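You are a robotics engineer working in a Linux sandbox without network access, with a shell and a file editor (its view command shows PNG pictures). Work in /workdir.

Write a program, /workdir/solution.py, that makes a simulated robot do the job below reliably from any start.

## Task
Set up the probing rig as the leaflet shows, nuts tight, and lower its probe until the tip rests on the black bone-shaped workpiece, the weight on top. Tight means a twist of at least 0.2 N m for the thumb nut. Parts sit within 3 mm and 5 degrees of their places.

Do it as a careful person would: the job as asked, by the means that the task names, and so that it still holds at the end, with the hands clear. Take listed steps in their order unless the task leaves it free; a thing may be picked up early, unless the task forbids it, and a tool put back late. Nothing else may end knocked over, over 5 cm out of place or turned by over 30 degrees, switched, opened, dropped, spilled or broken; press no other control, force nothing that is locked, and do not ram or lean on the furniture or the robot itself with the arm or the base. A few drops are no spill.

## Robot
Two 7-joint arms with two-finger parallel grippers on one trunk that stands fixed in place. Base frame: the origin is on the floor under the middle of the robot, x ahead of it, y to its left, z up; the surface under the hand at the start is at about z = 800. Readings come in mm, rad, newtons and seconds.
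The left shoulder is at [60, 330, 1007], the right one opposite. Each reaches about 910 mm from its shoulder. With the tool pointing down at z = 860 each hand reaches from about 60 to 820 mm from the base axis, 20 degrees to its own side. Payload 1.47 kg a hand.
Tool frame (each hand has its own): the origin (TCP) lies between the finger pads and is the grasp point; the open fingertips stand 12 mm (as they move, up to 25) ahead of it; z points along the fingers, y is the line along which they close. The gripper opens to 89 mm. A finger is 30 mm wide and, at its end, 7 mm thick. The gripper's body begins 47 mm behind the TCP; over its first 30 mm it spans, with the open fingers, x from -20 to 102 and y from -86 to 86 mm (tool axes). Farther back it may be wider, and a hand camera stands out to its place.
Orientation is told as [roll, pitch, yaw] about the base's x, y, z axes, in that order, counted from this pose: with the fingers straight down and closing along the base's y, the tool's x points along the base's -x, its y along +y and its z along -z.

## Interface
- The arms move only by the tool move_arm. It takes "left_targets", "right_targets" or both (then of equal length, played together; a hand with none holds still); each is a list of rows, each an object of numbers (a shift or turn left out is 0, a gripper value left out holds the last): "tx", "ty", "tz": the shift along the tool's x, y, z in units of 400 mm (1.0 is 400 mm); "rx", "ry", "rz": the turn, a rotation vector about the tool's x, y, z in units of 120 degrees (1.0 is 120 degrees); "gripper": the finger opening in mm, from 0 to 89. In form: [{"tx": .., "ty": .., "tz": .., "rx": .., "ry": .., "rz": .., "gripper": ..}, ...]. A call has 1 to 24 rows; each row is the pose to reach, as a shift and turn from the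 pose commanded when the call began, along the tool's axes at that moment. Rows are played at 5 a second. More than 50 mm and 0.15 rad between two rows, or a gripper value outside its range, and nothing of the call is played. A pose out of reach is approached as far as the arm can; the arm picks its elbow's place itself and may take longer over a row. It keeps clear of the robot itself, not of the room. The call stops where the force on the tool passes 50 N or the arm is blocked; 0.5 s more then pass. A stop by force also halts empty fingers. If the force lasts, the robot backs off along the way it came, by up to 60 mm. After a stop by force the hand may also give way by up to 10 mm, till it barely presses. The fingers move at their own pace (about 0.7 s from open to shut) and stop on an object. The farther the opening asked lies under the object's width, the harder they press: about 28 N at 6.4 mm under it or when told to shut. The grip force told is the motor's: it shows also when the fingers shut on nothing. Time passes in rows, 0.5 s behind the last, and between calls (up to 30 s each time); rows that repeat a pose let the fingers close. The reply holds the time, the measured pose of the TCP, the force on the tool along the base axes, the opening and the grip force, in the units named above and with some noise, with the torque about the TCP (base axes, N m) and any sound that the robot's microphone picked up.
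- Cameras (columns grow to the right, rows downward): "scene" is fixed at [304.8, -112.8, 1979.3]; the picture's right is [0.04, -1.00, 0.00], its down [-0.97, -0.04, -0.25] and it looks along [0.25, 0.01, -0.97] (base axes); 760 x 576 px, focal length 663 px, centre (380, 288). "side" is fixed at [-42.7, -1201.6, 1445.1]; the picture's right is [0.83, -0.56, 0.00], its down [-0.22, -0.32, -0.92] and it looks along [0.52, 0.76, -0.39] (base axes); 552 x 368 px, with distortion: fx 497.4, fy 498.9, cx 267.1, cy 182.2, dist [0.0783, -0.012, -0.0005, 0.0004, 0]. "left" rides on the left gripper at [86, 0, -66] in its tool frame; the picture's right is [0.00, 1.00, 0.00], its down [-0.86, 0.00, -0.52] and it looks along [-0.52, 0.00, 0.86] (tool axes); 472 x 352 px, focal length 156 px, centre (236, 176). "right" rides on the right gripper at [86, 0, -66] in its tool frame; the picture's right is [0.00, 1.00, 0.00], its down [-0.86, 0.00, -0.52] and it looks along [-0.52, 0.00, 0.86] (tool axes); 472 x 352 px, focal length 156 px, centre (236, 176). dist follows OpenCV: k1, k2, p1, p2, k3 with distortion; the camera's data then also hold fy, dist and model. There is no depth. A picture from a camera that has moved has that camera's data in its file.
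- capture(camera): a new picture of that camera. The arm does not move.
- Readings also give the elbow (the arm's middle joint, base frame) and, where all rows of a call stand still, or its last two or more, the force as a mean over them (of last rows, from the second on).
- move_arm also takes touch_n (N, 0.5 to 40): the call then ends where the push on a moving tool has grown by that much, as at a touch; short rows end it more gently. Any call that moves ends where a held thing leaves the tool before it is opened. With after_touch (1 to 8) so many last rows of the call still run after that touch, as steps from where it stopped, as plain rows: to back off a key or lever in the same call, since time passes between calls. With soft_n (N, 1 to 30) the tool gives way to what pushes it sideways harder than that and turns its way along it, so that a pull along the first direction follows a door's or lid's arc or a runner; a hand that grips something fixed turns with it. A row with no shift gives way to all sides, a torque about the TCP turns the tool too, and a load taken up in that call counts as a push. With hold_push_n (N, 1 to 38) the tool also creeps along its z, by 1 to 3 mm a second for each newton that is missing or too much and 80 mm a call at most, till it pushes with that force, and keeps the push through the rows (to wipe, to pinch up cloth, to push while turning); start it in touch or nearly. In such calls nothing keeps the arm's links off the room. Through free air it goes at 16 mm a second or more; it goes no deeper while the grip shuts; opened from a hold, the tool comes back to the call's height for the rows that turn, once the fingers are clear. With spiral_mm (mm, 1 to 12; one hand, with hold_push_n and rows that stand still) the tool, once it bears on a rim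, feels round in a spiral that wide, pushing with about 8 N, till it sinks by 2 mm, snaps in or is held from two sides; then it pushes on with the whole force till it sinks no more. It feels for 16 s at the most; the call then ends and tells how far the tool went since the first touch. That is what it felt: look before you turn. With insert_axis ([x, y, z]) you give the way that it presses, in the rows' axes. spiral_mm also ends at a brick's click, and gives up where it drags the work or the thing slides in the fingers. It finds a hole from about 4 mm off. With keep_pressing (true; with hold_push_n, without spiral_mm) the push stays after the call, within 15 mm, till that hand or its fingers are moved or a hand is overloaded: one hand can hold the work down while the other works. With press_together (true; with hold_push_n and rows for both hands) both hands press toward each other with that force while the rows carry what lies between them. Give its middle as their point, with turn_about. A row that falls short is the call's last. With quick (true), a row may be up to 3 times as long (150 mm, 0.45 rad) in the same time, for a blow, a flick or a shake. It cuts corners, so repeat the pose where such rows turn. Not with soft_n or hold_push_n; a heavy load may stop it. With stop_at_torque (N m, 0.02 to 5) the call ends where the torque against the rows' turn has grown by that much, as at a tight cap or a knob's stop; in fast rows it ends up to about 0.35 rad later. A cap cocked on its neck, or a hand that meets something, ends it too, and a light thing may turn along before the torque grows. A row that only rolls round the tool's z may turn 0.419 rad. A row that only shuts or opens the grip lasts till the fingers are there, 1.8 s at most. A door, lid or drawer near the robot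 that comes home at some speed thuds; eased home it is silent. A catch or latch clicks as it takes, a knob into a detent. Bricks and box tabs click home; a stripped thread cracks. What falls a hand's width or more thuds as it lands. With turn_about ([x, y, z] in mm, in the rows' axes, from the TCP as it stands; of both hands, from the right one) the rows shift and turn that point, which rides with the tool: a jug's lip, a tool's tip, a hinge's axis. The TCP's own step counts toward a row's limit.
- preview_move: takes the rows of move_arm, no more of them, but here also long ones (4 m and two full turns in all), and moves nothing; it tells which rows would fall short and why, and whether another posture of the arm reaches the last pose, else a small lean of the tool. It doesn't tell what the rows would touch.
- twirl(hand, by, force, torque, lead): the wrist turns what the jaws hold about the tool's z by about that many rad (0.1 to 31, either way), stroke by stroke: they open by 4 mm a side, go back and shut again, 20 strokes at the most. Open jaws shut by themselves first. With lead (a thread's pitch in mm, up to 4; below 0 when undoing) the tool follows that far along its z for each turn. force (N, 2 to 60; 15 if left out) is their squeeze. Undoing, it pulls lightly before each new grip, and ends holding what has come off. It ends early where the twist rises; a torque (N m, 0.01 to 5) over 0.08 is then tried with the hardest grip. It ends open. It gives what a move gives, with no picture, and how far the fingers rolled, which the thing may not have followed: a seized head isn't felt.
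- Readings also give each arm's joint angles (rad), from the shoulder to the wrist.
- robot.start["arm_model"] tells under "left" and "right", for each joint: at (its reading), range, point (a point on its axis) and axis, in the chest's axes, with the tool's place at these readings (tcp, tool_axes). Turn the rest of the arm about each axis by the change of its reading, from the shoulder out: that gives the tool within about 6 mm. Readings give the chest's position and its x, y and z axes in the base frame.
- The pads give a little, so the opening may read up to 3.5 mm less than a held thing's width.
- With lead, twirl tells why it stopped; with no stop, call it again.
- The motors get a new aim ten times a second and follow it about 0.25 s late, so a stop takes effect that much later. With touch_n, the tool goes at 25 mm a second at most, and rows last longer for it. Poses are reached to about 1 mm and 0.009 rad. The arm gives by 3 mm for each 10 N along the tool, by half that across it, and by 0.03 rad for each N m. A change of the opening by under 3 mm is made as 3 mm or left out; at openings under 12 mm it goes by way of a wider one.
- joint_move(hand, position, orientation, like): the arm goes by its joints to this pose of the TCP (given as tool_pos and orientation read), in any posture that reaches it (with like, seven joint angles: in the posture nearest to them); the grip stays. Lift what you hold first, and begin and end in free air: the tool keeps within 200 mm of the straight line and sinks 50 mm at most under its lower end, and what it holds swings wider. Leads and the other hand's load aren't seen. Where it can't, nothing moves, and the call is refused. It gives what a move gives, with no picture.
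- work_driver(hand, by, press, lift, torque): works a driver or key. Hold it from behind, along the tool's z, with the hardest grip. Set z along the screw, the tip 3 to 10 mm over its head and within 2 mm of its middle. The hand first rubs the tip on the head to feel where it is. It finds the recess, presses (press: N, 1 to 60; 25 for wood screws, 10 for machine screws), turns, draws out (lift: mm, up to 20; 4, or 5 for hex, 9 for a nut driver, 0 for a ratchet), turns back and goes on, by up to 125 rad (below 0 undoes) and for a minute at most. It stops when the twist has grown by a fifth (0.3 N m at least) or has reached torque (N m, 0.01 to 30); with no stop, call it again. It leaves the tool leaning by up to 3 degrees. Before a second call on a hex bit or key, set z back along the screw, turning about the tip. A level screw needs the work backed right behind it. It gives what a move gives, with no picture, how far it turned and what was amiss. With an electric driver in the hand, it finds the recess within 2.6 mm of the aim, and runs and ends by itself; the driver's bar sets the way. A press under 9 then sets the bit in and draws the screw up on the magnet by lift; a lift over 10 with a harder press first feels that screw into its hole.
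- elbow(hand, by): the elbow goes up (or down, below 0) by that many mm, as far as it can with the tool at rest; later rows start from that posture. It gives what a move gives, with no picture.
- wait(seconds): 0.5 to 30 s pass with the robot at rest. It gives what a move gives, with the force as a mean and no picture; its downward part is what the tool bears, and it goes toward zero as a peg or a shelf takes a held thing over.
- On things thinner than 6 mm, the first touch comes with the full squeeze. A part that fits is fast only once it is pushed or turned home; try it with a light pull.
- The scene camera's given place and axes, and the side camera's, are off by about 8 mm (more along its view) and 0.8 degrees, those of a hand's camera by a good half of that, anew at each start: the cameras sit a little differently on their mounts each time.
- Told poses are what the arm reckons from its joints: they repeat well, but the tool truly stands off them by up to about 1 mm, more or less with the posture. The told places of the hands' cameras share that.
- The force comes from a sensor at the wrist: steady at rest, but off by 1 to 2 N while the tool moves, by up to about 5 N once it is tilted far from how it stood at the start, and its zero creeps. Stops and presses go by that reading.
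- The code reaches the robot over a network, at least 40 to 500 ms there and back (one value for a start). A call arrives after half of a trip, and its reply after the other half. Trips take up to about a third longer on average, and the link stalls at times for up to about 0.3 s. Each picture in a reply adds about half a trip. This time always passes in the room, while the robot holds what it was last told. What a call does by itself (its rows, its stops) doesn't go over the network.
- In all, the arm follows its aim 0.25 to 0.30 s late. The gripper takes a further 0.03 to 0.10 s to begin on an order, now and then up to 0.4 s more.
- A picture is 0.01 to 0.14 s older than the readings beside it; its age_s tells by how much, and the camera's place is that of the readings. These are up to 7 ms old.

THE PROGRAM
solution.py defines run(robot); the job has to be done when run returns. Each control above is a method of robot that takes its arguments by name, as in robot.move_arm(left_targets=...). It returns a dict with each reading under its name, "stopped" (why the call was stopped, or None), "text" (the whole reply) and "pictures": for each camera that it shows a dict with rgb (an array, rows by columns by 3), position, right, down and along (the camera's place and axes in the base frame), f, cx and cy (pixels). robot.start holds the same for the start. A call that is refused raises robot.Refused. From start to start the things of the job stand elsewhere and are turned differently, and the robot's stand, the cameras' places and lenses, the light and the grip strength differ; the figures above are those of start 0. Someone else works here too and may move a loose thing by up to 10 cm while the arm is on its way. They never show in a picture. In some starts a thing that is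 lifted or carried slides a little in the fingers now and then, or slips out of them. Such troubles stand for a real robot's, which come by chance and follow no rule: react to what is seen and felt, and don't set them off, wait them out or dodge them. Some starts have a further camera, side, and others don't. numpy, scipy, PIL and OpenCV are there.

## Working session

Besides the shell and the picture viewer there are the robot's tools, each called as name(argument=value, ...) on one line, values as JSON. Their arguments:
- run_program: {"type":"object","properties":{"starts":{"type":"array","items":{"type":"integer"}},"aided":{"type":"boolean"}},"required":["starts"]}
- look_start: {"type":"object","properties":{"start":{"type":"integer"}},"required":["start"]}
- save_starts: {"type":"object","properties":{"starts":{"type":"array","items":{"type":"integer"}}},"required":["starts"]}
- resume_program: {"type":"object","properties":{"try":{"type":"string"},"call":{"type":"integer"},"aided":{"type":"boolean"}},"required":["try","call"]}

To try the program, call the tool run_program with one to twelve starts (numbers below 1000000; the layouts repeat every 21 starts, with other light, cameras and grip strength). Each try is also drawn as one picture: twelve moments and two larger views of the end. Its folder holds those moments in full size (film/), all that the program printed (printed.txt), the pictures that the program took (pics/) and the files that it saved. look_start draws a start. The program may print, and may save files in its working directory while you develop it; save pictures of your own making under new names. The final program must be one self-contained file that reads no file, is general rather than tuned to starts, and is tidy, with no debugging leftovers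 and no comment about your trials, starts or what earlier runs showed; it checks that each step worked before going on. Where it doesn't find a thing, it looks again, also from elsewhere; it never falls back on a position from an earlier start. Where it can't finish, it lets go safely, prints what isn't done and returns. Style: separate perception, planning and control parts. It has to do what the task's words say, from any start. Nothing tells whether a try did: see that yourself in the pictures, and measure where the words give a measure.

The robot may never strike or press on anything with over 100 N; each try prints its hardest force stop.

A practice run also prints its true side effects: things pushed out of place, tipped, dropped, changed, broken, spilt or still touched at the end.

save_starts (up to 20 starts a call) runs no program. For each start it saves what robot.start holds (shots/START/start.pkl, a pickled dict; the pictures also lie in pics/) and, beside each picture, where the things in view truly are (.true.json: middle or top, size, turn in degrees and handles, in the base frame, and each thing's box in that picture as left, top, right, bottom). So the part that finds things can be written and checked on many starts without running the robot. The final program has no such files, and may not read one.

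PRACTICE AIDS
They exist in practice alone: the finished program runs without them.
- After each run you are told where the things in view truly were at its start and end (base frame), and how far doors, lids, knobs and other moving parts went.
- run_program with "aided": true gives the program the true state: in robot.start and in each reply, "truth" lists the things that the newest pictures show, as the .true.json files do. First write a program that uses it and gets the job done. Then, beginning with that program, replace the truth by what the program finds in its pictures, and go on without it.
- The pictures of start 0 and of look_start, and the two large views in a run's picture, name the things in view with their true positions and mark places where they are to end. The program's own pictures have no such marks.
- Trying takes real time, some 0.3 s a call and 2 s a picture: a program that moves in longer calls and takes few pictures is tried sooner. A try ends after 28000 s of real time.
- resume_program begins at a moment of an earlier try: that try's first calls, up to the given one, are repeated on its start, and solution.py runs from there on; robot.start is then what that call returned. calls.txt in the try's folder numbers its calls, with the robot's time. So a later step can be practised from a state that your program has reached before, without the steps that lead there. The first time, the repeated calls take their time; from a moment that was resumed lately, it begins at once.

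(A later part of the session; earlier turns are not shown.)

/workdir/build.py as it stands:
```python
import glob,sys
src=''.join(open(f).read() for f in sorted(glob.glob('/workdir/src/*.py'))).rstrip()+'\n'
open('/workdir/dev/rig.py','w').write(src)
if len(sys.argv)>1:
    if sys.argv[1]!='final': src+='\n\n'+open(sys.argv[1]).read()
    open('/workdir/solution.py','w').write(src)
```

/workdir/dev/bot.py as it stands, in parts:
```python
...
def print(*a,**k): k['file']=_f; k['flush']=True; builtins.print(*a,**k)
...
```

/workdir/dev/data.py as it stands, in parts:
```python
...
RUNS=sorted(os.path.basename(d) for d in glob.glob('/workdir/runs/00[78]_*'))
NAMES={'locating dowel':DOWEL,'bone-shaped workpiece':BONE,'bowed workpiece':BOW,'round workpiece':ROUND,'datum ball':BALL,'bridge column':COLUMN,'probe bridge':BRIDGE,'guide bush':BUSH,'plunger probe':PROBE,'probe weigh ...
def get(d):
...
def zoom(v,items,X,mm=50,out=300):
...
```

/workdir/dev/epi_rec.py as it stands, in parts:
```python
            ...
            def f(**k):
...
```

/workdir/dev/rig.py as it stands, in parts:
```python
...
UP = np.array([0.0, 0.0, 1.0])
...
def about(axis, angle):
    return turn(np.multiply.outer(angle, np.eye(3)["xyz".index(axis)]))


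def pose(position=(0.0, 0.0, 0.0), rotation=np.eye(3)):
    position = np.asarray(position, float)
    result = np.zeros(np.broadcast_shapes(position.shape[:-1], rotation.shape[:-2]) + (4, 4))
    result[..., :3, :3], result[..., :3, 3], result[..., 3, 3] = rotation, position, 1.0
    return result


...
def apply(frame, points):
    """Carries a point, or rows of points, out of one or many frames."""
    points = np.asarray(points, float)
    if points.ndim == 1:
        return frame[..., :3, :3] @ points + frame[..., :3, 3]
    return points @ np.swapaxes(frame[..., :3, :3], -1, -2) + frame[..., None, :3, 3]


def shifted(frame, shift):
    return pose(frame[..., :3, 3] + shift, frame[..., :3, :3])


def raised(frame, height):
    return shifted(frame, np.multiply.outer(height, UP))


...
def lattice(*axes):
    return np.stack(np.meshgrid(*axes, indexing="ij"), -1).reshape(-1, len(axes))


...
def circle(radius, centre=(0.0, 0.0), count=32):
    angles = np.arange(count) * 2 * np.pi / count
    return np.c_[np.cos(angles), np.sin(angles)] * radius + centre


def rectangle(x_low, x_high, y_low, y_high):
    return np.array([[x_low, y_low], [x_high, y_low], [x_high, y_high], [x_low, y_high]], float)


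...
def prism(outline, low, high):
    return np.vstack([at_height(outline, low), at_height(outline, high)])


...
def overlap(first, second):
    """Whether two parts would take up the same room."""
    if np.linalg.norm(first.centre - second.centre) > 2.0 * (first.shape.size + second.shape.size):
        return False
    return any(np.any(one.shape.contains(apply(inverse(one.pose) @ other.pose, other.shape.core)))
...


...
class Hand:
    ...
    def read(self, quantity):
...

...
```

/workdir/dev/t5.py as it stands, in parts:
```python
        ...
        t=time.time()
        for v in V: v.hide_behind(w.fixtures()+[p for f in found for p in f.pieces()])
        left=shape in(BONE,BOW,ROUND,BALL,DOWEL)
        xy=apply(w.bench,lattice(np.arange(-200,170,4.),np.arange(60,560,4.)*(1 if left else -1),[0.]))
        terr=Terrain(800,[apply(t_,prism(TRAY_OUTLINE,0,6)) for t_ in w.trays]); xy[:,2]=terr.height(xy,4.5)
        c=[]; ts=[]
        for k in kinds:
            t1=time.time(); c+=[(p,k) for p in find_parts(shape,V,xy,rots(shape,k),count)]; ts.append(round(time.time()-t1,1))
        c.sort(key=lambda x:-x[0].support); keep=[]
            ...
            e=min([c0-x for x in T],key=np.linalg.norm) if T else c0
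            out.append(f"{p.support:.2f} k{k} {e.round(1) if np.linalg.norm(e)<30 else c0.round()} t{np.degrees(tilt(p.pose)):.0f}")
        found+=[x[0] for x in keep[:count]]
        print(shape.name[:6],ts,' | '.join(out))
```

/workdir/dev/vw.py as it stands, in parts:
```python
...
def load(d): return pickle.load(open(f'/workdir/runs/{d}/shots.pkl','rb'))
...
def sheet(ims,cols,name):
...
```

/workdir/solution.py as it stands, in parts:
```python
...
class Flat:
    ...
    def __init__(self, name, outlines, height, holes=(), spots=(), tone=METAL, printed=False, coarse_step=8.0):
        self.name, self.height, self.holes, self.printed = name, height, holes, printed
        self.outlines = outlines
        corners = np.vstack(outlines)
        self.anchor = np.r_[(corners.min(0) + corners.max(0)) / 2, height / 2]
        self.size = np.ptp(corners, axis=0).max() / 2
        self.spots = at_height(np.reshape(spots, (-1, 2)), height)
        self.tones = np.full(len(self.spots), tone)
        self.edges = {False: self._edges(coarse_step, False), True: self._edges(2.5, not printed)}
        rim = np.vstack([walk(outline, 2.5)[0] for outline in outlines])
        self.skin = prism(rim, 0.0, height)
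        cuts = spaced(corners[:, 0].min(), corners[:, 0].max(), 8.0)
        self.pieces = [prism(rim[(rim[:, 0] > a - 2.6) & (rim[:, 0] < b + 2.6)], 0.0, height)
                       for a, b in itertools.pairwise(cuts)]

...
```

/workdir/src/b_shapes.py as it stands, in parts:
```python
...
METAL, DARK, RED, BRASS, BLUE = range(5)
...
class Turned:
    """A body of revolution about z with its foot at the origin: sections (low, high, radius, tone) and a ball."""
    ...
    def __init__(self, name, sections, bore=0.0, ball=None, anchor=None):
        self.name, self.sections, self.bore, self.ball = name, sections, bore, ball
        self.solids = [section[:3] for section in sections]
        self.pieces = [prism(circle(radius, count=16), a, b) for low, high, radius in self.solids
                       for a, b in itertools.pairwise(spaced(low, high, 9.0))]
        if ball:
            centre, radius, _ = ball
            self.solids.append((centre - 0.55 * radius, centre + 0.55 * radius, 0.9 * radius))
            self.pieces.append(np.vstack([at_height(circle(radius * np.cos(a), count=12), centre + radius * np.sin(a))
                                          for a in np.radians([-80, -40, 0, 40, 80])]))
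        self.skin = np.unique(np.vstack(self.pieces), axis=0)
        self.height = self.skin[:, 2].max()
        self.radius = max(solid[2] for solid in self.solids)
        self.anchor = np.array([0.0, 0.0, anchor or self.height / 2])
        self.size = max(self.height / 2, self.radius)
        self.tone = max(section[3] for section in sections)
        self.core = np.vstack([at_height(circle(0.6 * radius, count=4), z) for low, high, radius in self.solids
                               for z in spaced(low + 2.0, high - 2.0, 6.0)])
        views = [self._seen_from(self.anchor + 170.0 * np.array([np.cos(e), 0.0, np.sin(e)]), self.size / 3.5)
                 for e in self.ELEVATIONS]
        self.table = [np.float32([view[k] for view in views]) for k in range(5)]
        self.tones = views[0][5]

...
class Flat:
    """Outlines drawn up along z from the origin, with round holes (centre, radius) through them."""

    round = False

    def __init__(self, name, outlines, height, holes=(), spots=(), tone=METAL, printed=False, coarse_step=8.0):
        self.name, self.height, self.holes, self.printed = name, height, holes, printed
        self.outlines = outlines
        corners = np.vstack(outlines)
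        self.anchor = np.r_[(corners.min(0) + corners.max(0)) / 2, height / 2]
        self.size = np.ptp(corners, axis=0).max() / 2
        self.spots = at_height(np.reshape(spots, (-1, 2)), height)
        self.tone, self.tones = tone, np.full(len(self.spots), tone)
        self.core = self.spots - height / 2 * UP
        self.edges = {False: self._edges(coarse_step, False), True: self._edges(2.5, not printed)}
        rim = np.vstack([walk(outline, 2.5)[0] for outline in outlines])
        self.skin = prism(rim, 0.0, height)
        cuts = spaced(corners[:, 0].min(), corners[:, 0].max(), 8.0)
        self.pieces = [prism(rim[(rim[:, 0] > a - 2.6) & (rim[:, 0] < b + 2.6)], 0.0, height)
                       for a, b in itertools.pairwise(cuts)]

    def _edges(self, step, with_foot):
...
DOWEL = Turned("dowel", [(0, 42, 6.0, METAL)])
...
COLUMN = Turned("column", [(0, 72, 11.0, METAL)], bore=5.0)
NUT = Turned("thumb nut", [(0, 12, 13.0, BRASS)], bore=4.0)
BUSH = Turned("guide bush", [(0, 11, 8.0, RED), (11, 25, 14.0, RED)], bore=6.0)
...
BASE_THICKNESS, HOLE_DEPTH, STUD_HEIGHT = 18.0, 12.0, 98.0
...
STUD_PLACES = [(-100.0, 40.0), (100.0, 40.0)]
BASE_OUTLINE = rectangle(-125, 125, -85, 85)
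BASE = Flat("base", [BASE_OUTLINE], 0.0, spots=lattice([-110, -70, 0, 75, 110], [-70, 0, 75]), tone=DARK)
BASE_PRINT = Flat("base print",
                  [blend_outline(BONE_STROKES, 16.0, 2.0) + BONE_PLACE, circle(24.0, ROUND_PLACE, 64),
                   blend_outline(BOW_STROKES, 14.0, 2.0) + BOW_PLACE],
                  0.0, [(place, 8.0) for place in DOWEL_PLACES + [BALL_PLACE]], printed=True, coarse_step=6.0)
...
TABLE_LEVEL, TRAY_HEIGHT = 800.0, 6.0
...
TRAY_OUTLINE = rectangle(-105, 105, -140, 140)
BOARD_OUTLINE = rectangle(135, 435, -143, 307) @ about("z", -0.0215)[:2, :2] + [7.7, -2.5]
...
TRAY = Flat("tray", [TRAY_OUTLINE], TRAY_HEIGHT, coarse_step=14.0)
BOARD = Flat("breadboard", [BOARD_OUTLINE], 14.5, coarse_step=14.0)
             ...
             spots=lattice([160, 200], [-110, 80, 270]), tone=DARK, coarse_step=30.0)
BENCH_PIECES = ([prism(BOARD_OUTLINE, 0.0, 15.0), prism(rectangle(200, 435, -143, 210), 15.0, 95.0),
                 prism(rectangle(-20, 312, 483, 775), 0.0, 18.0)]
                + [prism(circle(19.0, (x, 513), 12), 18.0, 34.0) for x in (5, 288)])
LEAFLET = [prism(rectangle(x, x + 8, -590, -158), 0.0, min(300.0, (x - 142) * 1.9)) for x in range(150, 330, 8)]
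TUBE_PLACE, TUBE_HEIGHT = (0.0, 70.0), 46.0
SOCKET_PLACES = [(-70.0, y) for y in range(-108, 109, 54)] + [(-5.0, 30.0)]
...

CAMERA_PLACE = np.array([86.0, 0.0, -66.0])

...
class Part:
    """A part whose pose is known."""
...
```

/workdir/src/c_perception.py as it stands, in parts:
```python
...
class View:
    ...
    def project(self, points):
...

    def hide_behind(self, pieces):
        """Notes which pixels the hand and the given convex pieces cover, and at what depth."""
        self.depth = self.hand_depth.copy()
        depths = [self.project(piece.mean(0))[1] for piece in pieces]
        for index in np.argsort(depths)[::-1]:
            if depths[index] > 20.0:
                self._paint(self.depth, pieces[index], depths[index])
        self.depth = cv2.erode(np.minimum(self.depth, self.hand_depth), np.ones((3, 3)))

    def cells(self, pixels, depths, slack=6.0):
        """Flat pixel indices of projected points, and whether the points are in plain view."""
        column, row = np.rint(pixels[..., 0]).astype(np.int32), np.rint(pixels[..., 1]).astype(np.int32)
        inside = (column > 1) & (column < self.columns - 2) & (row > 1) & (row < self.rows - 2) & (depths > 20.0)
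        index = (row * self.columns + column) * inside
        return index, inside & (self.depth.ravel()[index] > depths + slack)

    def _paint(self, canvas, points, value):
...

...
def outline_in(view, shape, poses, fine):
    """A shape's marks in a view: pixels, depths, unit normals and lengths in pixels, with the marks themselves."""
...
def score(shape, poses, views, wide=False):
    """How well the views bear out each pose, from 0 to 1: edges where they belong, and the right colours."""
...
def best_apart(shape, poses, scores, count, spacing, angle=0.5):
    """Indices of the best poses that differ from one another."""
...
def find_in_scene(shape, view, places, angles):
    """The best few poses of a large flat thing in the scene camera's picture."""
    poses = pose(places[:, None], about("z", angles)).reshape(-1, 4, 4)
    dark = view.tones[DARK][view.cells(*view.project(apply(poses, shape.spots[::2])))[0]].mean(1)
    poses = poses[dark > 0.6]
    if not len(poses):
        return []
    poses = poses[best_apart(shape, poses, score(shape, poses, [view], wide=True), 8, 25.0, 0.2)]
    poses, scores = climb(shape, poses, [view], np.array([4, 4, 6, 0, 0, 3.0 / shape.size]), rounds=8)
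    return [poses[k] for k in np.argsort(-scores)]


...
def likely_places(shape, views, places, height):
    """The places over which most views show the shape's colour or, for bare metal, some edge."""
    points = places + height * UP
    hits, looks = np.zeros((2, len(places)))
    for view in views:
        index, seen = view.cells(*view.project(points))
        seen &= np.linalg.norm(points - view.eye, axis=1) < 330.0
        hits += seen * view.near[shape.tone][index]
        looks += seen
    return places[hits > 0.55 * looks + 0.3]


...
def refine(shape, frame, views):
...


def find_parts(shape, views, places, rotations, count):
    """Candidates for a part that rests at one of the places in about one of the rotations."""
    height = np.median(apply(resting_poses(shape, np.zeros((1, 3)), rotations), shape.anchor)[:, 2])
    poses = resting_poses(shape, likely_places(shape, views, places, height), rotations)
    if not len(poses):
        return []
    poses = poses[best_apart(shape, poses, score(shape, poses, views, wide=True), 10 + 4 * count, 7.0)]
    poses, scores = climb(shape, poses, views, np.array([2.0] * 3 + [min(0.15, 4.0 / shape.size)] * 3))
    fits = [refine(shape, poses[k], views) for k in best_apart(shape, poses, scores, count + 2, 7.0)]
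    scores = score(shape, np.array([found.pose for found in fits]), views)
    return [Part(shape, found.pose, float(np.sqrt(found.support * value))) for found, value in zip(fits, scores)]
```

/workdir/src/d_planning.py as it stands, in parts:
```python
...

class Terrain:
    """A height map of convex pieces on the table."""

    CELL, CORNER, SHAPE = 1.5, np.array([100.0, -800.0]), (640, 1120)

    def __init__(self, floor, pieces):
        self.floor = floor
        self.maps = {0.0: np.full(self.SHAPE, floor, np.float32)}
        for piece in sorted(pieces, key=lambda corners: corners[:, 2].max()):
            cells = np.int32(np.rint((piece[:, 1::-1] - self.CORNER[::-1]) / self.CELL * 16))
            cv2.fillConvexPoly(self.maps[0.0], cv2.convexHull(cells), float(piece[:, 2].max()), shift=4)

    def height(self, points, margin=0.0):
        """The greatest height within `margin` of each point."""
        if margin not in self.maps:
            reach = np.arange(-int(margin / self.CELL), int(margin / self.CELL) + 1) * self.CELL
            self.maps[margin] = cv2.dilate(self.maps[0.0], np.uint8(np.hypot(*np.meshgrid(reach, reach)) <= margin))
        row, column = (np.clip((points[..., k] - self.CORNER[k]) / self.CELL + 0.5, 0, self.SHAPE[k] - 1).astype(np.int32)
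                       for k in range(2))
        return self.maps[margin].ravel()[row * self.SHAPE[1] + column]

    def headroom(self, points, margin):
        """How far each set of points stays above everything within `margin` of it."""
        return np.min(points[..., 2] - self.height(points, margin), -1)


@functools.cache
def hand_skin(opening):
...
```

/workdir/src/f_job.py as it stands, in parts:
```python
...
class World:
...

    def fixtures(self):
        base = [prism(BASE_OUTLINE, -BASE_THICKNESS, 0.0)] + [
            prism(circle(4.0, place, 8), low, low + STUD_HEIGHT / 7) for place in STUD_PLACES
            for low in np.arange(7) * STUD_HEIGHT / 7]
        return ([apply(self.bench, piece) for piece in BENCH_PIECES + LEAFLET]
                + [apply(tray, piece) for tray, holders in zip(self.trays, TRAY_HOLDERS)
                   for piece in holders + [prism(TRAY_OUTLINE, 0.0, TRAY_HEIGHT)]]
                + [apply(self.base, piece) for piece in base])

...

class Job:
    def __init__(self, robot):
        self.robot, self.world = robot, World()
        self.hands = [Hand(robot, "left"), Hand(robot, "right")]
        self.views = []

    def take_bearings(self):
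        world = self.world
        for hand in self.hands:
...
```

View /workdir/pics/a.png

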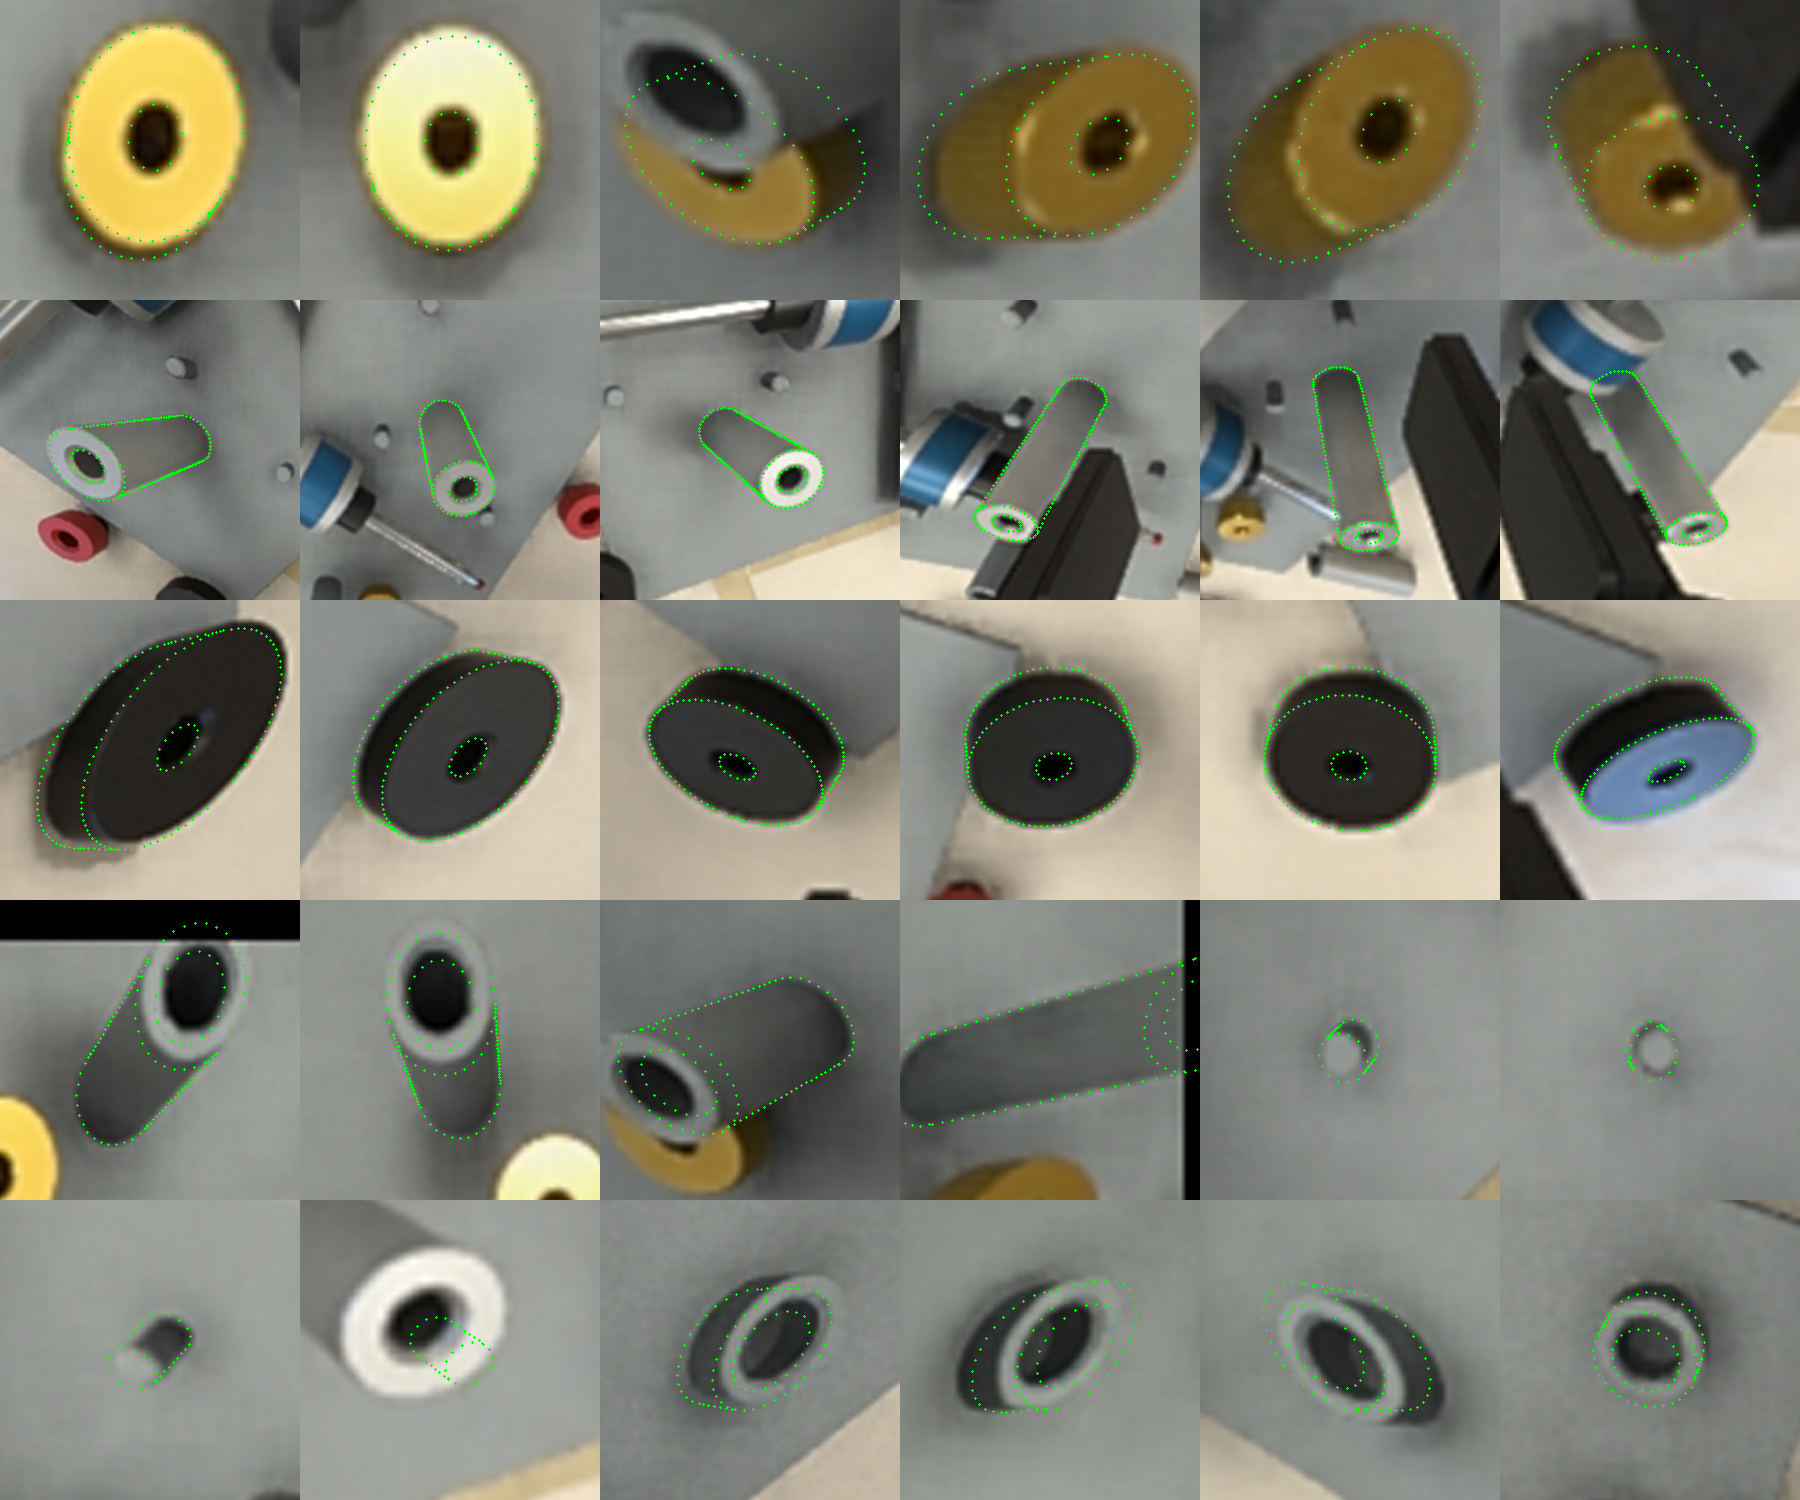

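```bash
cd /workdir; python3 - <<'E'
p='/workdir/src/b_shapes.py'; s=open(p).read()
s=s.replace('NUT = Turned("thumb nut", [(0, 12, 13.0, BRASS)], bore=4.0)','NUT = Turned("thumb nut", [(0, 5, 7.0, BRASS), (5, 16, 13.0, BRASS)], bore=4.0)')
a=s.index("TUBE_PLACE, TUBE_HEIGHT"); b=s.index("CAMERA_PLACE =")
s=s[:a]+'''SOCKET = Turned("socket", [(0, 8, 10.0, METAL)], bore=6.8)
TUBE = Turned("tube", [(0, 42, 9.5, METAL)], bore=6.0)
PEG = Turned("peg", [(0, 12, 4.0, METAL)])
REST = Flat("rest", [rectangle(-22, 22, -5, 5)], 10.0)
TUBE_PLACE = (0.0, 70.0)
TRAY_HOLDERS = [[(SOCKET, (-70.0, y)) for y in range(-108, 109, 54)] + [(SOCKET, (-5.0, 30.0))],
                [(TUBE, TUBE_PLACE), (PEG, (0.0, -40.0)), (PEG, (0.0, -100.0)), (PEG, (-70.0, -15.0)),
                 (REST, (75.0, -65.0)), (REST, (75.0, 65.0))]]

'''+s[b:]
s=s.replace('''BENCH_PIECES = ([prism(BOARD_OUTLINE, 0.0, 15.0), prism(rectangle(200, 435, -143, 210), 15.0, 95.0),
                 prism(rectangle(-20, 312, 483, 775), 0.0, 18.0)]
                + [prism(circle(19.0, (x, 513), 12), 18.0, 34.0) for x in (5, 288)])
LEAFLET = [prism(rectangle(x, x + 8, -590, -158), 0.0, min(300.0, (x - 142) * 1.9)) for x in range(150, 330, 8)]
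''','''PLATE = Flat("steel plate", [rectangle(-20, 312, 483, 775)], 16.0)
BENCH_CLUTTER = ([prism(rectangle(200, 435, -143, 210), 15.0, 95.0)]
                 + [prism(circle(19.0, (x, 513), 12), 16.0, 34.0) for x in (5, 288)]
                 + [prism(rectangle(x, x + 8, -590, -158), 0.0, min(300.0, (x - 142) * 1.9)) for x in range(150, 330, 8)])
''')
s=s.replace('''BASE = Flat("base", [BASE_OUTLINE], 0.0, spots=lattice([-110, -70, 0, 75, 110], [-70, 0, 75]), tone=DARK)
''','''BASE = Flat("base", [BASE_OUTLINE], BASE_THICKNESS, spots=lattice([-110, -70, 0, 75, 110], [-70, 0, 75]), tone=DARK)
STUD = Turned("stud", [(0, STUD_HEIGHT, 4.0, METAL)])
''')
s=s.replace('''        self.tone = max(section[3] for section in sections)
''','''        self.cue = max(section[3] for section in sections)
''')
s=s.replace("self.tone, self.tones = tone, np.full(len(self.spots), tone)","self.tones = np.full(len(self.spots), tone)")
s=s.replace('''    round = False

''','''    round = False
    cue = DARK

''')
s=s.replace('''        self.pieces = [prism(rim[(rim[:, 0] > a - 2.6) & (rim[:, 0] < b + 2.6)], 0.0, height)
                       for a, b in itertools.pairwise(cuts)]
''','''        self.pieces = [prism(rim[(rim[:, 0] > a - 2.6) & (rim[:, 0] < b + 2.6)], 0.0, height)
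                       for a, b in itertools.pairwise(cuts)] if holes else [prism(corners, 0.0, height)]
''')
# terrain moves here
q='/workdir/src/d_planning.py'; t=open(q).read()
a=t.index("class Terrain:"); b=t.index("@functools.cache")
s+=t[a:b]; open(q,'w').write(t[:a]+t[b:])
open(p,'w').write(s)

p='/workdir/src/c_perception.py'; s=open(p).read()
a=s.index("    def hide_behind"); b=s.index("    def cells")
s=s[:a]+'''    def hide_behind(self, parts, plates=()):
        """Notes at what depth known parts cover the picture, and blanks out the edges of known plates."""
        self.depth = np.full_like(self.hand_depth, np.inf)
        pieces = [piece for part in parts for piece in part.pieces()]
        pixels, depths = self.project(np.reshape([piece.mean(0) for piece in pieces], (-1, 3)))
        for index in np.argsort(-depths):
            if depths[index] > 20.0 and np.abs(pixels[index] - self.centre).max() < self.columns:
                self._paint(self.depth, pieces[index], depths[index])
        self.depth = np.minimum(cv2.erode(self.depth, np.ones((3, 3))), self.hand_depth)
        blank = np.zeros(self.depth.shape, np.uint8)
        for plate in plates:
            pixels, depths, _, lengths, _ = outline_in(self, plate.shape, plate.pose[None], True)
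            blank.ravel()[self.cells(pixels[0], depths[0])[0][lengths[0] > 0.0]] = 1
        self.depth[cv2.dilate(blank, np.ones((3, 3))) > 0] = 0.0

'''+s[b:]
s=s.replace("view.near[shape.tone][index]","view.near[shape.cue][index]")
s=s.replace('''    points = places + height * UP
''','''    points = places + (height if shape.round else shape.height + 3.0) * UP
''')
s=s.replace('''def find_parts(shape, views, places, rotations, count):''','''def grounded(shape, poses, ground):
    """Which poses rest on or near the ground without lying inside it."""
    return (ground.headroom(apply(poses, shape.core), 0.0) > -1.0) & (ground.headroom(apply(poses, shape.skin), 0.0) < 14.0)


def find_parts(shape, views, ground, places, rotations, count):''')
s=s.replace('''    if not len(poses):
        return []
    poses = poses[best_apart(shape, poses, score(shape, poses, views, wide=True), 10 + 4 * count, 7.0)]
''','''    poses = poses[ground.headroom(apply(poses, shape.core[::3]), 0.0) > -7.0]
    if not len(poses):
        return []
    poses = poses[best_apart(shape, poses, score(shape, poses, views, wide=True), 10 + 4 * count, 7.0)]
''')
s=s.replace('''    fits = [refine(shape, poses[k], views) for k in best_apart(shape, poses, scores, count + 2, 7.0)]
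''','''    scores *= grounded(shape, poses, ground)
    fits = [refine(shape, poses[k], views) for k in best_apart(shape, poses, scores, count + 2, 7.0)]
''')
s=s.replace('''    scores = score(shape, np.array([found.pose for found in fits]), views)
''','''    poses = np.array([found.pose for found in fits])
    scores = score(shape, poses, views) * grounded(shape, poses, ground)
''')
open(p,'w').write(s)

p='/workdir/src/f_job.py'; s=open(p).read()
a=s.index("    def fixtures"); b=s.index("class Job")
s=s[:a]+'''    def plates(self):
        return [Part(BOARD, self.bench), Part(PLATE, self.bench), Part(BASE, raised(self.base, -BASE_THICKNESS)),
                *(Part(TRAY, tray) for tray in self.trays)]

    def posts(self):
        return ([Part(shape, tray @ pose([*place, TRAY_HEIGHT])) for tray, holders in zip(self.trays, TRAY_HOLDERS)
                 for shape, place in holders] + [Part(STUD, self.base @ pose([*place, 0.0])) for place in STUD_PLACES])

    def ground(self):
        return Terrain(self.table, [piece for plate in self.plates() for piece in plate.pieces()]
                       + [apply(self.bench, piece) for piece in BENCH_CLUTTER])


'''+s[b:]
open(p,'w').write(s)
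E
python3 build.py; cd dev; python3 - <<'E'
s=open('t5.py').read()
s=s.replace("v.hide_behind(w.fixtures()+[p for f in found for p in f.pieces()])","v.hide_behind(w.posts()+found,w.plates()+[Part(BASE_PRINT,w.base)])")
s=s.replace("terr=Terrain(800,[apply(t_,prism(TRAY_OUTLINE,0,6)) for t_ in w.trays]); xy[:,2]=terr.height(xy,4.5)","terr=w.ground(); xy[:,2]=terr.height(xy,4.5); xy=xy[xy[:,2]<825]")
s=s.replace("find_parts(shape,V,xy,","find_parts(shape,V,terr,xy,")
s=s.replace("        out=[]\n","        out=[]; bad=len(keep)<count; sup=[x[0].support for x in keep]+[0]*6\n")
s=s.replace("            out.append(","            bad|=len(out)<count and len(T)>0 and np.linalg.norm(e)>3.5\n            out.append(")
s=s.replace("        print(shape.name[:6],ts,' | '.join(out))","        print(shape.name[:5],f'{time.time()-t:.0f}s {sup[count-1]:.2f}/{sup[count]:.2f}',('\\n   BAD '+' | '.join(out)+'\\n') if bad else '',end='; ',flush=True)\n    pickle.dump([(p.shape.name,p.pose) for p in found],open(f'../runs/{d}/found.pkl','wb')); print()")
open('t5.py','w').write(s)
E
python3 t5.py 42 49 64 66 67 69 71 > o1.txt & python3 t5.py 68 73 77 78 79 81 83; wait; cat o1.txt
```

```text
== 008_start68
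probe 4s 0.45/0.11 ; bridg 30s 0.74/0.31 ; bone- 11s 0.70/0.00 ; bowed 9s 0.69/0.00 ; round 1s 0.72/0.16 ; weigh 1s 0.64/0.17 ; guide 3s 0.68/0.00 ; thumb 2s 0.62/0.00 ; colum 7s 0.59/0.19 ; datum 18s 0.46/0.24 ; dowel 9s 0.53/0.39 ; 
== 008_start73
probe 5s 0.50/0.16 ; bridg 27s 0.78/0.30 ; bone- 12s 0.71/0.00 ; bowed 9s 0.70/0.00 ; round 1s 0.73/0.00 ; weigh 2s 0.73/0.17 ; guide 5s 0.71/0.00 ; thumb 1s 0.68/0.00 ; colum 7s 0.59/0.23 ; datum 18s 0.60/0.25 ; dowel 9s 0.54/0.37 ; 
== 008_start77
probe 3s 0.47/0.00 ; bridg 33s 0.75/0.32 ; bone- 11s 0.64/0.00 ; bowed 9s 0.65/0.00 ; round 1s 0.71/0.14 ; weigh 1s 0.71/0.15 ; guide 3s 0.67/0.00 ; thumb 1s 0.52/0.00 ; colum 6s 0.58/0.42 ; datum 17s 0.53/0.22 ; dowel 9s 0.45/0.43 ; 
== 008_start78
probe 5s 0.49/0.14 ; bridg 31s 0.77/0.33 ; bone- 9s 0.72/0.27 ; bowed 8s 0.69/0.00 ; round 1s 0.72/0.12 ; weigh 1s 0.70/0.16 ; guide 3s 0.57/0.00 ; thumb 2s 0.67/0.00 ; colum 6s 0.65/0.28 ; datum 18s 0.51/0.32 ; dowel 10s 0.50/0.41 ; 
== 008_start79
probe 4s 0.50/0.21 ; bridg 34s 0.79/0.00 ; bone- 9s 0.69/0.00 ; bowed 8s 0.70/0.00 ; round 1s 0.72/0.16 ; weigh 1s 0.71/0.15 ; guide 3s 0.58/0.00 ; thumb 1s 0.54/0.00 ; colum 6s 0.63/0.28 ; datum 19s 0.58/0.27 ; dowel 9s 0.53/0.42 ; 
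== 008_start81
probe 3s 0.50/0.00 ; bridg 32s 0.62/0.00 ; bone- 9s 0.68/0.00 ; bowed 9s 0.68/0.00 ; round 1s 0.69/0.17 ; weigh 1s 0.73/0.17 ; guide 4s 0.57/0.00 ; thumb 1s 0.59/0.00 ; colum 7s 0.61/0.33 ; datum 18s 0.56/0.28 ; dowel 9s 0.53/0.35 ; 
Still running in the background as job /tmp/bash_jobs.1000/75ac75ac4a4b (pid 2528).
```

```bash
cd /workdir/dev; tail -n 2 /tmp/bash_jobs.1000/75ac75ac4a4b/stdout | head -0; grep -A3 start83 /tmp/bash_jobs.1000/75ac75ac4a4b/stdout | head -4; cat o1.txt
```

```text
== 008_start83
probe 9s 0.48/0.12 
   BAD 0.48 k0 [-0.  -3.5 -0.2] t3 | 0.12 k1 [ 553. -412.  820.] t86
; bridg 21s 0.63/0.36 ; bone- 8s 0.69/0.00 ; bowed 6s 0.70/0.00 ; round 1s 0.77/0.16 ; weigh 1s 0.61/0.00 ; guide 2s 0.66/0.00 ; thumb 1s 0.62/0.00 ; colum 4s 0.65/0.28 ; datum 13s 0.57/0.21 ; dowel 7s 0.48/0.48 ; 
== 007_start42
probe 2s 0.48/0.00 ; bridg 31s 0.70/0.40 ; bone- 6s 0.69/0.28 ; bowed 4s 0.68/0.00 ; round 1s 0.67/0.17 ; weigh 1s 0.58/0.17 ; guide 5s 0.66/0.00 ; thumb 2s 0.61/0.00 ; colum 6s 0.60/0.33 ; datum 15s 0.61/0.22 ; dowel 9s 0.58/0.37 ; 
== 007_start49
probe 5s 0.48/0.10 ; bridg 29s 0.75/0.37 ; bone- 8s 0.71/0.31 ; bowed 7s 0.68/0.00 ; round 1s 0.71/0.20 ; weigh 1s 0.65/0.18 ; guide 4s 0.69/0.00 ; thumb 2s 0.58/0.00 ; colum 6s 0.62/0.32 ; datum 19s 0.49/0.00 ; dowel 9s 0.49/0.41 ; 
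== 008_start64
probe 4s 0.50/0.07 ; bridg 30s 0.70/0.25 ; bone- 9s 0.64/0.26 ; bowed 8s 0.65/0.00 ; round 1s 0.69/0.15 ; weigh 1s 0.63/0.15 ; guide 5s 0.62/0.00 ; thumb 1s 0.46/0.00 ; colum 6s 0.50/0.18 ; datum 17s 0.48/0.22 ; dowel 8s 0.50/0.40 ; 
== 008_start66
probe 2s 0.47/0.00 ; bridg 24s 0.76/0.25 ; bone- 7s 0.72/0.00 ; bowed 7s 0.71/0.00 ; round 1s 0.69/0.15 ; weigh 1s 0.62/0.00 ; guide 3s 0.65/0.00 ; thumb 1s 0.58/0.00 ; colum 5s 0.60/0.24 ; datum 16s 0.59/0.00 ; dowel 9s 0.53/0.38 ; 
== 008_start67
probe 3s 0.45/0.08 ; bridg 19s 0.77/0.41 ; bone- 10s 0.68/0.00 ; bowed 9s 0.68/0.00 ; round 1s 0.70/0.14 ; weigh 1s 0.69/0.17 ; guide 4s 0.67/0.00 ; thumb 1s 0.56/0.00 ; colum 6s 0.35/0.30 
   BAD 0.57 k1 [ 0.2 -0.2 -0.5] t90 | 0.35 k0 [ 711. -316.  855.] t6 | 0.30 k1 [701. -89. 812.] t94
; datum 18s 0.54/0.00 ; dowel 9s 0.52/0.40 ; 
== 008_start69
probe 3s 0.47/0.00 ; bridg 31s 0.72/0.00 ; bone- 10s 0.70/0.00 ; bowed 8s 0.65/0.00 ; round 2s 0.64/0.13 ; weigh 1s 0.62/0.09 ; guide 4s 0.56/0.00 ; thumb 1s 0.56/0.00 ; colum 5s 0.54/0.23 ; datum 17s 0.47/0.00 ; dowel 8s 0.51/0.46 ; 
== 008_start71
probe 3s 0.52/0.00 ; bridg 24s 0.73/0.00 ; bone- 9s 0.72/0.32 ; bowed 7s 0.68/0.28 ; round 1s 0.73/0.16 ; weigh 1s 0.72/0.13 ; guide 3s 0.66/0.00 ; thumb 1s 0.64/0.00 ; colum 6s 0.59/0.29 ; datum 23s 0.58/0.25 ; dowel 9s 0.45/0.41 
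   BAD 0.66 k0 [-0.2  0.5 -0.7] t0 | 0.66 k0 [-0.6  0.  -1.4] t1 | 0.60 k0 [-0.4  0.5 -1.6] t1 | 0.50 k1 [-1.2  0.5 -1.2] t90 | 0.45 k1 [ 6.9 -4.6 -1.1] t90 | 0.41 k2 [-4.1 -2.7  5.3] t85
; 
```

```bash
cd /workdir/dev; cat >> data.py <<'E'
def best(V,X,n):
    X=np.array(X,float)
    ok=[v for v in V if v.cells(*v.project(X[None]))[1][0]]
    return sorted(ok,key=lambda v:np.linalg.norm(X-v.eye))[:n]
SH={s.name:s for s in list(NAMES.values())+[NUT]}
def found(d): return [Part(SH[n],P) for n,P in pickle.load(open(f'/workdir/runs/{d}/found.pkl','rb'))]
E
cat > t6.py <<'E'
from data import *
from vw import sheet
ims=[]
def show(V,p,n=6,mm=None,X=None):
    X=p.centre if X is None else X
    for v in (best(V,X,n)*6)[:n]: ims.append(zoom(v,[(p.shape,p.pose)],X,mm or p.shape.size*1.8))
w,V,truth=get('008_start83'); F=found('008_start83'); show(V,F[0],6,60)
for v in V: v.hide_behind(w.posts()+F,w.plates())
xy=apply(w.bench,lattice(np.arange(-200,170,4.),np.arange(60,560,4.),[0.])); terr=w.ground(); xy[:,2]=terr.height(xy,4.5); xy=xy[xy[:,2]<825]
c=find_parts(DOWEL,V,terr,xy,about('z',np.arange(12)*np.pi/12)@about('y',np.pi/2),5); c=[p for p in c if not any(overlap(p,q) for q in F)]; c.sort(key=lambda p:-p.support)
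for v in V: v.hide_behind([])
print([(p.centre,p.support) for p in c]); show(V,c[0],3); show(V,c[1],3)
w,V,truth=get('008_start67'); F=found('008_start67'); show(V,F[0],3,70,apply(F[0].pose,[0,0,90])); show(V,Part(COLUMN,pose([0,0,0])),3,70,[539,-251,817])
w,V,truth=get('008_start71'); F=found('008_start71'); show(V,F[-1],6)
sheet(ims,6,'a.png')
E
python3 t6.py
```

```text
[(array([795.78,  75.44, 814.99]), 0.49698853960384815), (array([795.08, 545.67, 822.07]), 0.36419902791611525), (array([824.51, 491.94, 808.32]), 0.33185775568250014), (array([805.35,  77.43, 822.13]), 0.3288637910543987), (array([802.85, 292.54, 819.2 ]), 0.3253641592288814), (array([806.87,  87.16, 819.15]), 0.3230159999612154), (array([679.35, 491.01, 806.19]), 0.28225578338063334)]
```

View /workdir/pics/a.png

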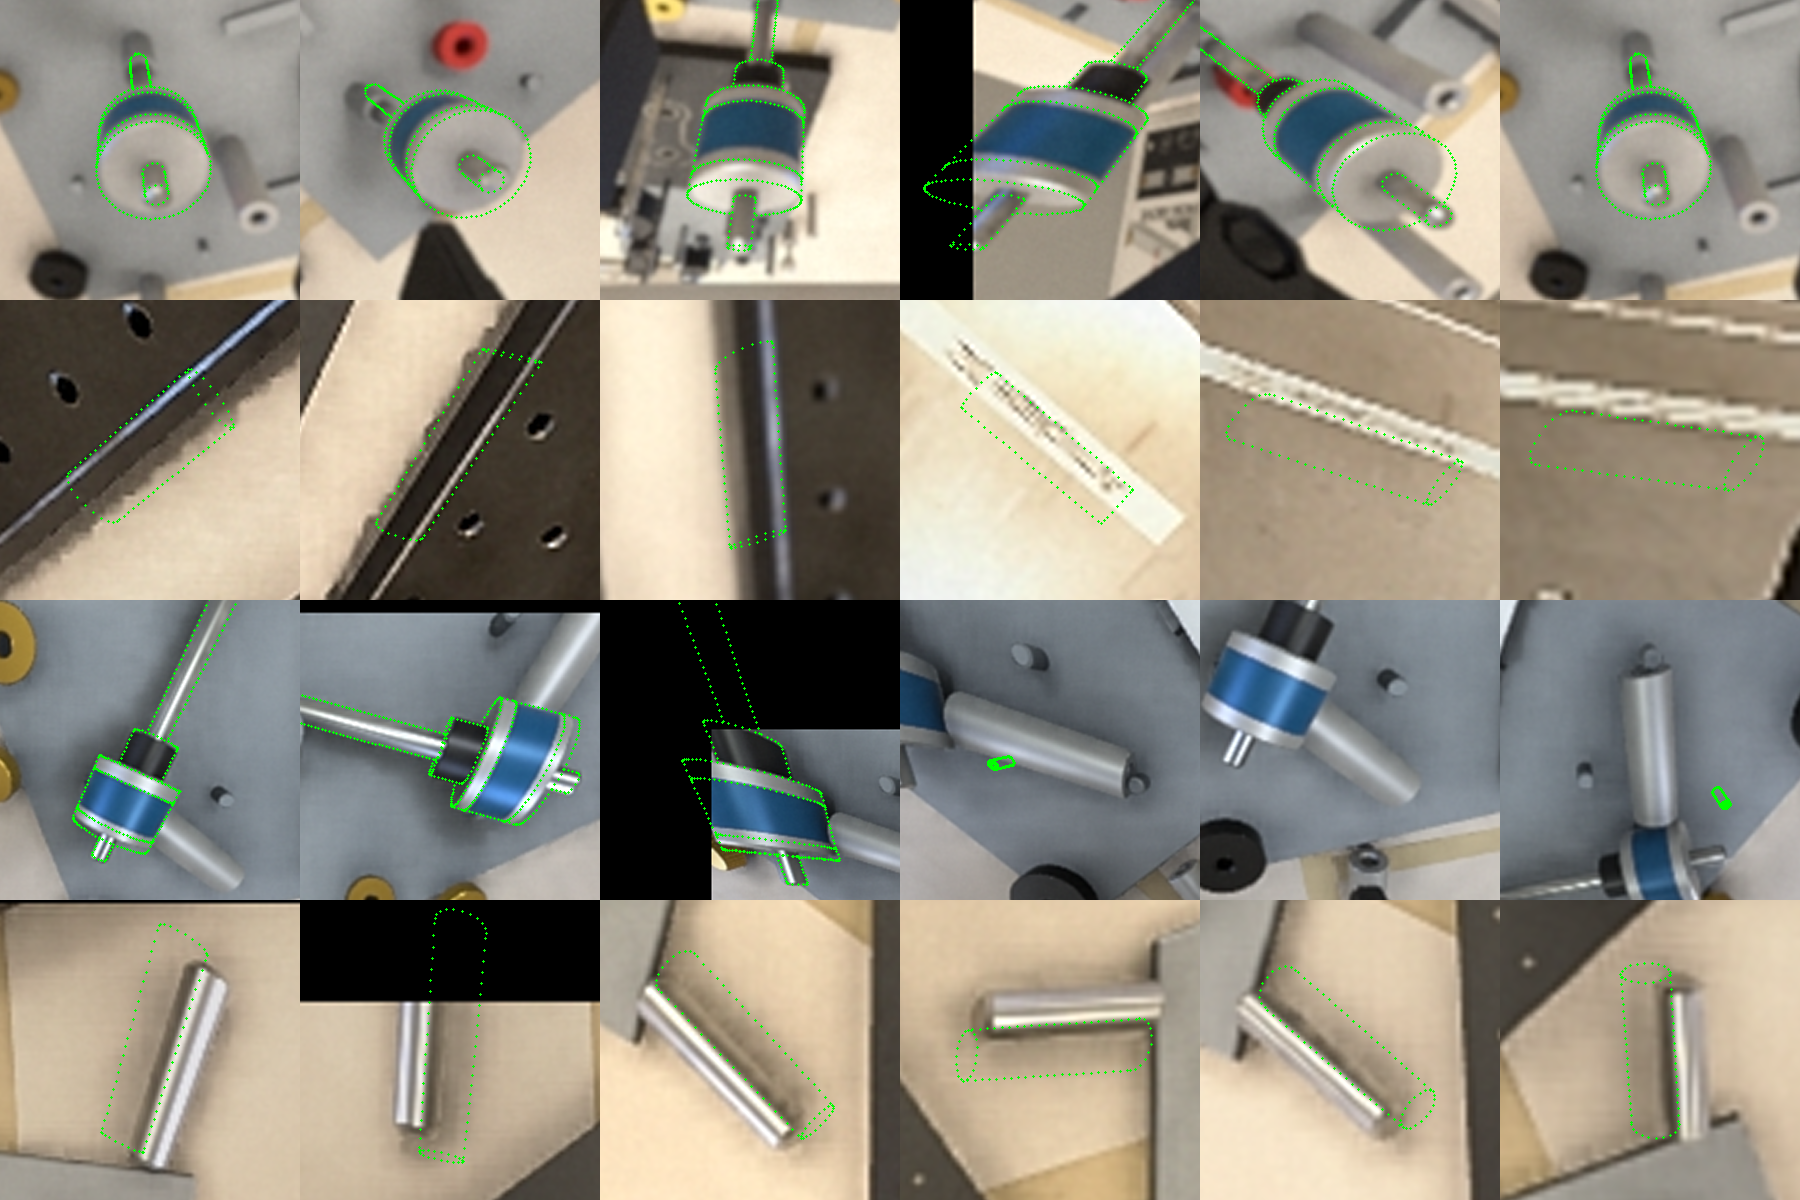

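```bash
cd /workdir/dev; cat > t7.py <<'E'
from data import *
from vw import sheet
ims=[]
for d in RUNS:
    if d[-2:] not in ('71','67','64','69','73','83','68','77'): continue
    w,V,truth=get(d); F=found(d)
    for t in truth:
        sh=NAMES.get(t['name'])
        if sh in(DOWEL,COLUMN) and t['tilt']>30:
            c=np.array(t['centre'],float)
            for v in V: v.hide_behind(w.posts()+[p for p in F if np.linalg.norm(p.centre-c)>15],w.plates())
            R=about('z',np.radians(np.arange(0,360,2.)))@about('y',np.radians(t['tilt']))
            P=pose(c-R@sh.anchor,R); P=P[score(sh,P,V).argmax()]
            offs=np.arange(-12,12.1,1.5)
            lat=score(sh,shifted(P,np.outer(offs,P[:3,1])),V); ax=score(sh,shifted(P,np.outer(offs,P[:3,2])),V); wl=score(sh,shifted(P,np.outer(offs,P[:3,1])),V,True)
            g=refine(sh,P,V)
            print(d[-2:],sh.name,t['tilt'],(apply(g.pose,sh.anchor)-c).round(1),round(g.support,2),'lat',(lat*100).astype(int),'wide',(wl*100).astype(int)[::2],'ax',(ax*100).astype(int)[::2])
            ims+=[zoom(v,[(sh,P)],c,sh.size*1.6,200) for v in (best(V,c,4)*4)[:4]]
sheet(ims,8,'a.png')
E
python3 t7.py
```

```text
64 dowel 90 [ 0.1 -0.5 -0.4] 0.55 lat [15 18 22 26 32 35 35 39 42 34 27 29 24 23 20 17 15] wide [14 21 32 36 39 27 23 18 12] ax [23 27 26 35 42 35 26 24 21]
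64 column 90 [ 1.2 -0.6  0. ] 0.53 lat [20 19 24 28 30 32 39 44 43 32 27 28 27 24 19 14 10] wide [19 23 30 38 40 28 26 16 10] ax [22 22 24 31 43 40 30 25 23]
67 dowel 90 [ 0.2  0.2 -0.4] 0.55 lat [18 21 23 24 31 29 31 39 48 40 31 28 31 34 31 25 20] wide [17 20 26 30 40 30 29 26 17] ax [33 38 41 47 48 41 35 31 29]
67 column 90 [-0.1 -0.  -1.4] 0.49 lat [23 25 30 33 27 28 31 32 40 32 26 23 26 31 23 22 21] wide [23 26 23 28 35 22 20 20 17] ax [24 28 30 33 40 36 31 29 29]
67 column 90 [ 0.2 -0.2 -0.4] 0.62 lat [26 27 28 32 31 30 36 47 51 39 28 25 26 25 24 25 21] wide [25 25 27 34 46 27 22 22 19] ax [27 30 32 44 51 39 34 33 30]
68 dowel 50 [-0.3  1.  -0.7] 0.6 lat [18 14 12 15 18 17 27 36 42 30 22 20 21 19 15 13 13] wide [17 11 15 25 41 24 19 13 12] ax [25 30 34 41 42 34 32 27 24]
68 column 90 [ 0.2 -0.4 -0.3] 0.66 lat [25 20 20 26 28 30 38 46 53 45 30 27 32 33 32 25 17] wide [22 19 24 35 47 33 29 28 15] ax [26 29 33 40 53 43 34 29 26]
69 dowel 90 [ 1.7 -0.2 -0. ] 0.64 lat [23 20 22 24 21 24 30 39 48 38 30 29 26 27 24 22 18] wide [21 21 21 30 43 32 26 23 17] ax [29 32 40 49 48 39 35 32 30]
69 column 90 [ 0.1 -0.7  0.1] 0.58 lat [11 14 16 19 25 28 27 35 49 48 37 31 28 27 25 20 17] wide [ 9 13 22 26 46 36 27 22 15] ax [27 31 35 41 49 39 31 28 25]
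71 dowel 90 [-1.3  0.5 -1. ] 0.5 lat [26 28 34 29 28 37 35 42 45 37 39 28 21 34 32 31 27] wide [21 26 27 33 37 35 21 26 24] ax [28 31 34 37 45 44 32 29 26]
71 dowel 90 [-0.1  0.8 -2.5] 0.5 lat [27 33 39 41 35 32 30 36 44 40 37 34 29 27 23 21 18] wide [20 35 32 27 34 33 26 20 13] ax [30 32 37 40 44 38 32 28 25]
71 column 90 [ 0.   0.2 -1.1] 0.69 lat [23 26 27 22 20 22 22 28 46 51 34 25 24 27 28 32 28] wide [20 22 16 19 43 33 21 25 25] ax [25 25 27 34 46 40 33 26 27]
73 dowel 90 [-0.1  0.7  0. ] 0.61 lat [15 20 26 28 35 35 33 35 46 44 35 27 26 25 25 22 20] wide [13 23 32 33 42 31 24 22 18] ax [26 28 32 39 46 37 30 25 23]
73 column 90 [-0.1 -0.6 -0.2] 0.65 lat [23 24 28 31 37 43 47 48 52 43 34 33 32 29 27 21 15] wide [23 27 35 45 48 34 29 25 15] ax [24 26 33 41 52 42 32 26 25]
77 dowel 59 [-0.1  0.5 -0.6] 0.6 lat [19 17 18 18 21 26 28 39 44 30 22 16 17 19 18 19 18] wide [17 16 20 29 41 21 14 17 16] ax [24 28 33 41 44 39 33 28 25]
77 column 90 [ 0.  -0.6 -0.4] 0.64 lat [18 21 25 28 29 28 28 36 50 49 41 34 26 23 23 25 24] wide [16 23 27 29 45 40 26 22 23] ax [27 32 34 41 50 37 29 26 24]
83 dowel 90 [ 0.2 -0.5 -0.7] 0.51 lat [26 29 36 36 38 39 33 39 46 43 39 31 31 29 25 25 21] wide [21 30 34 31 39 35 27 24 20] ax [25 28 32 41 46 36 33 28 28]
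```

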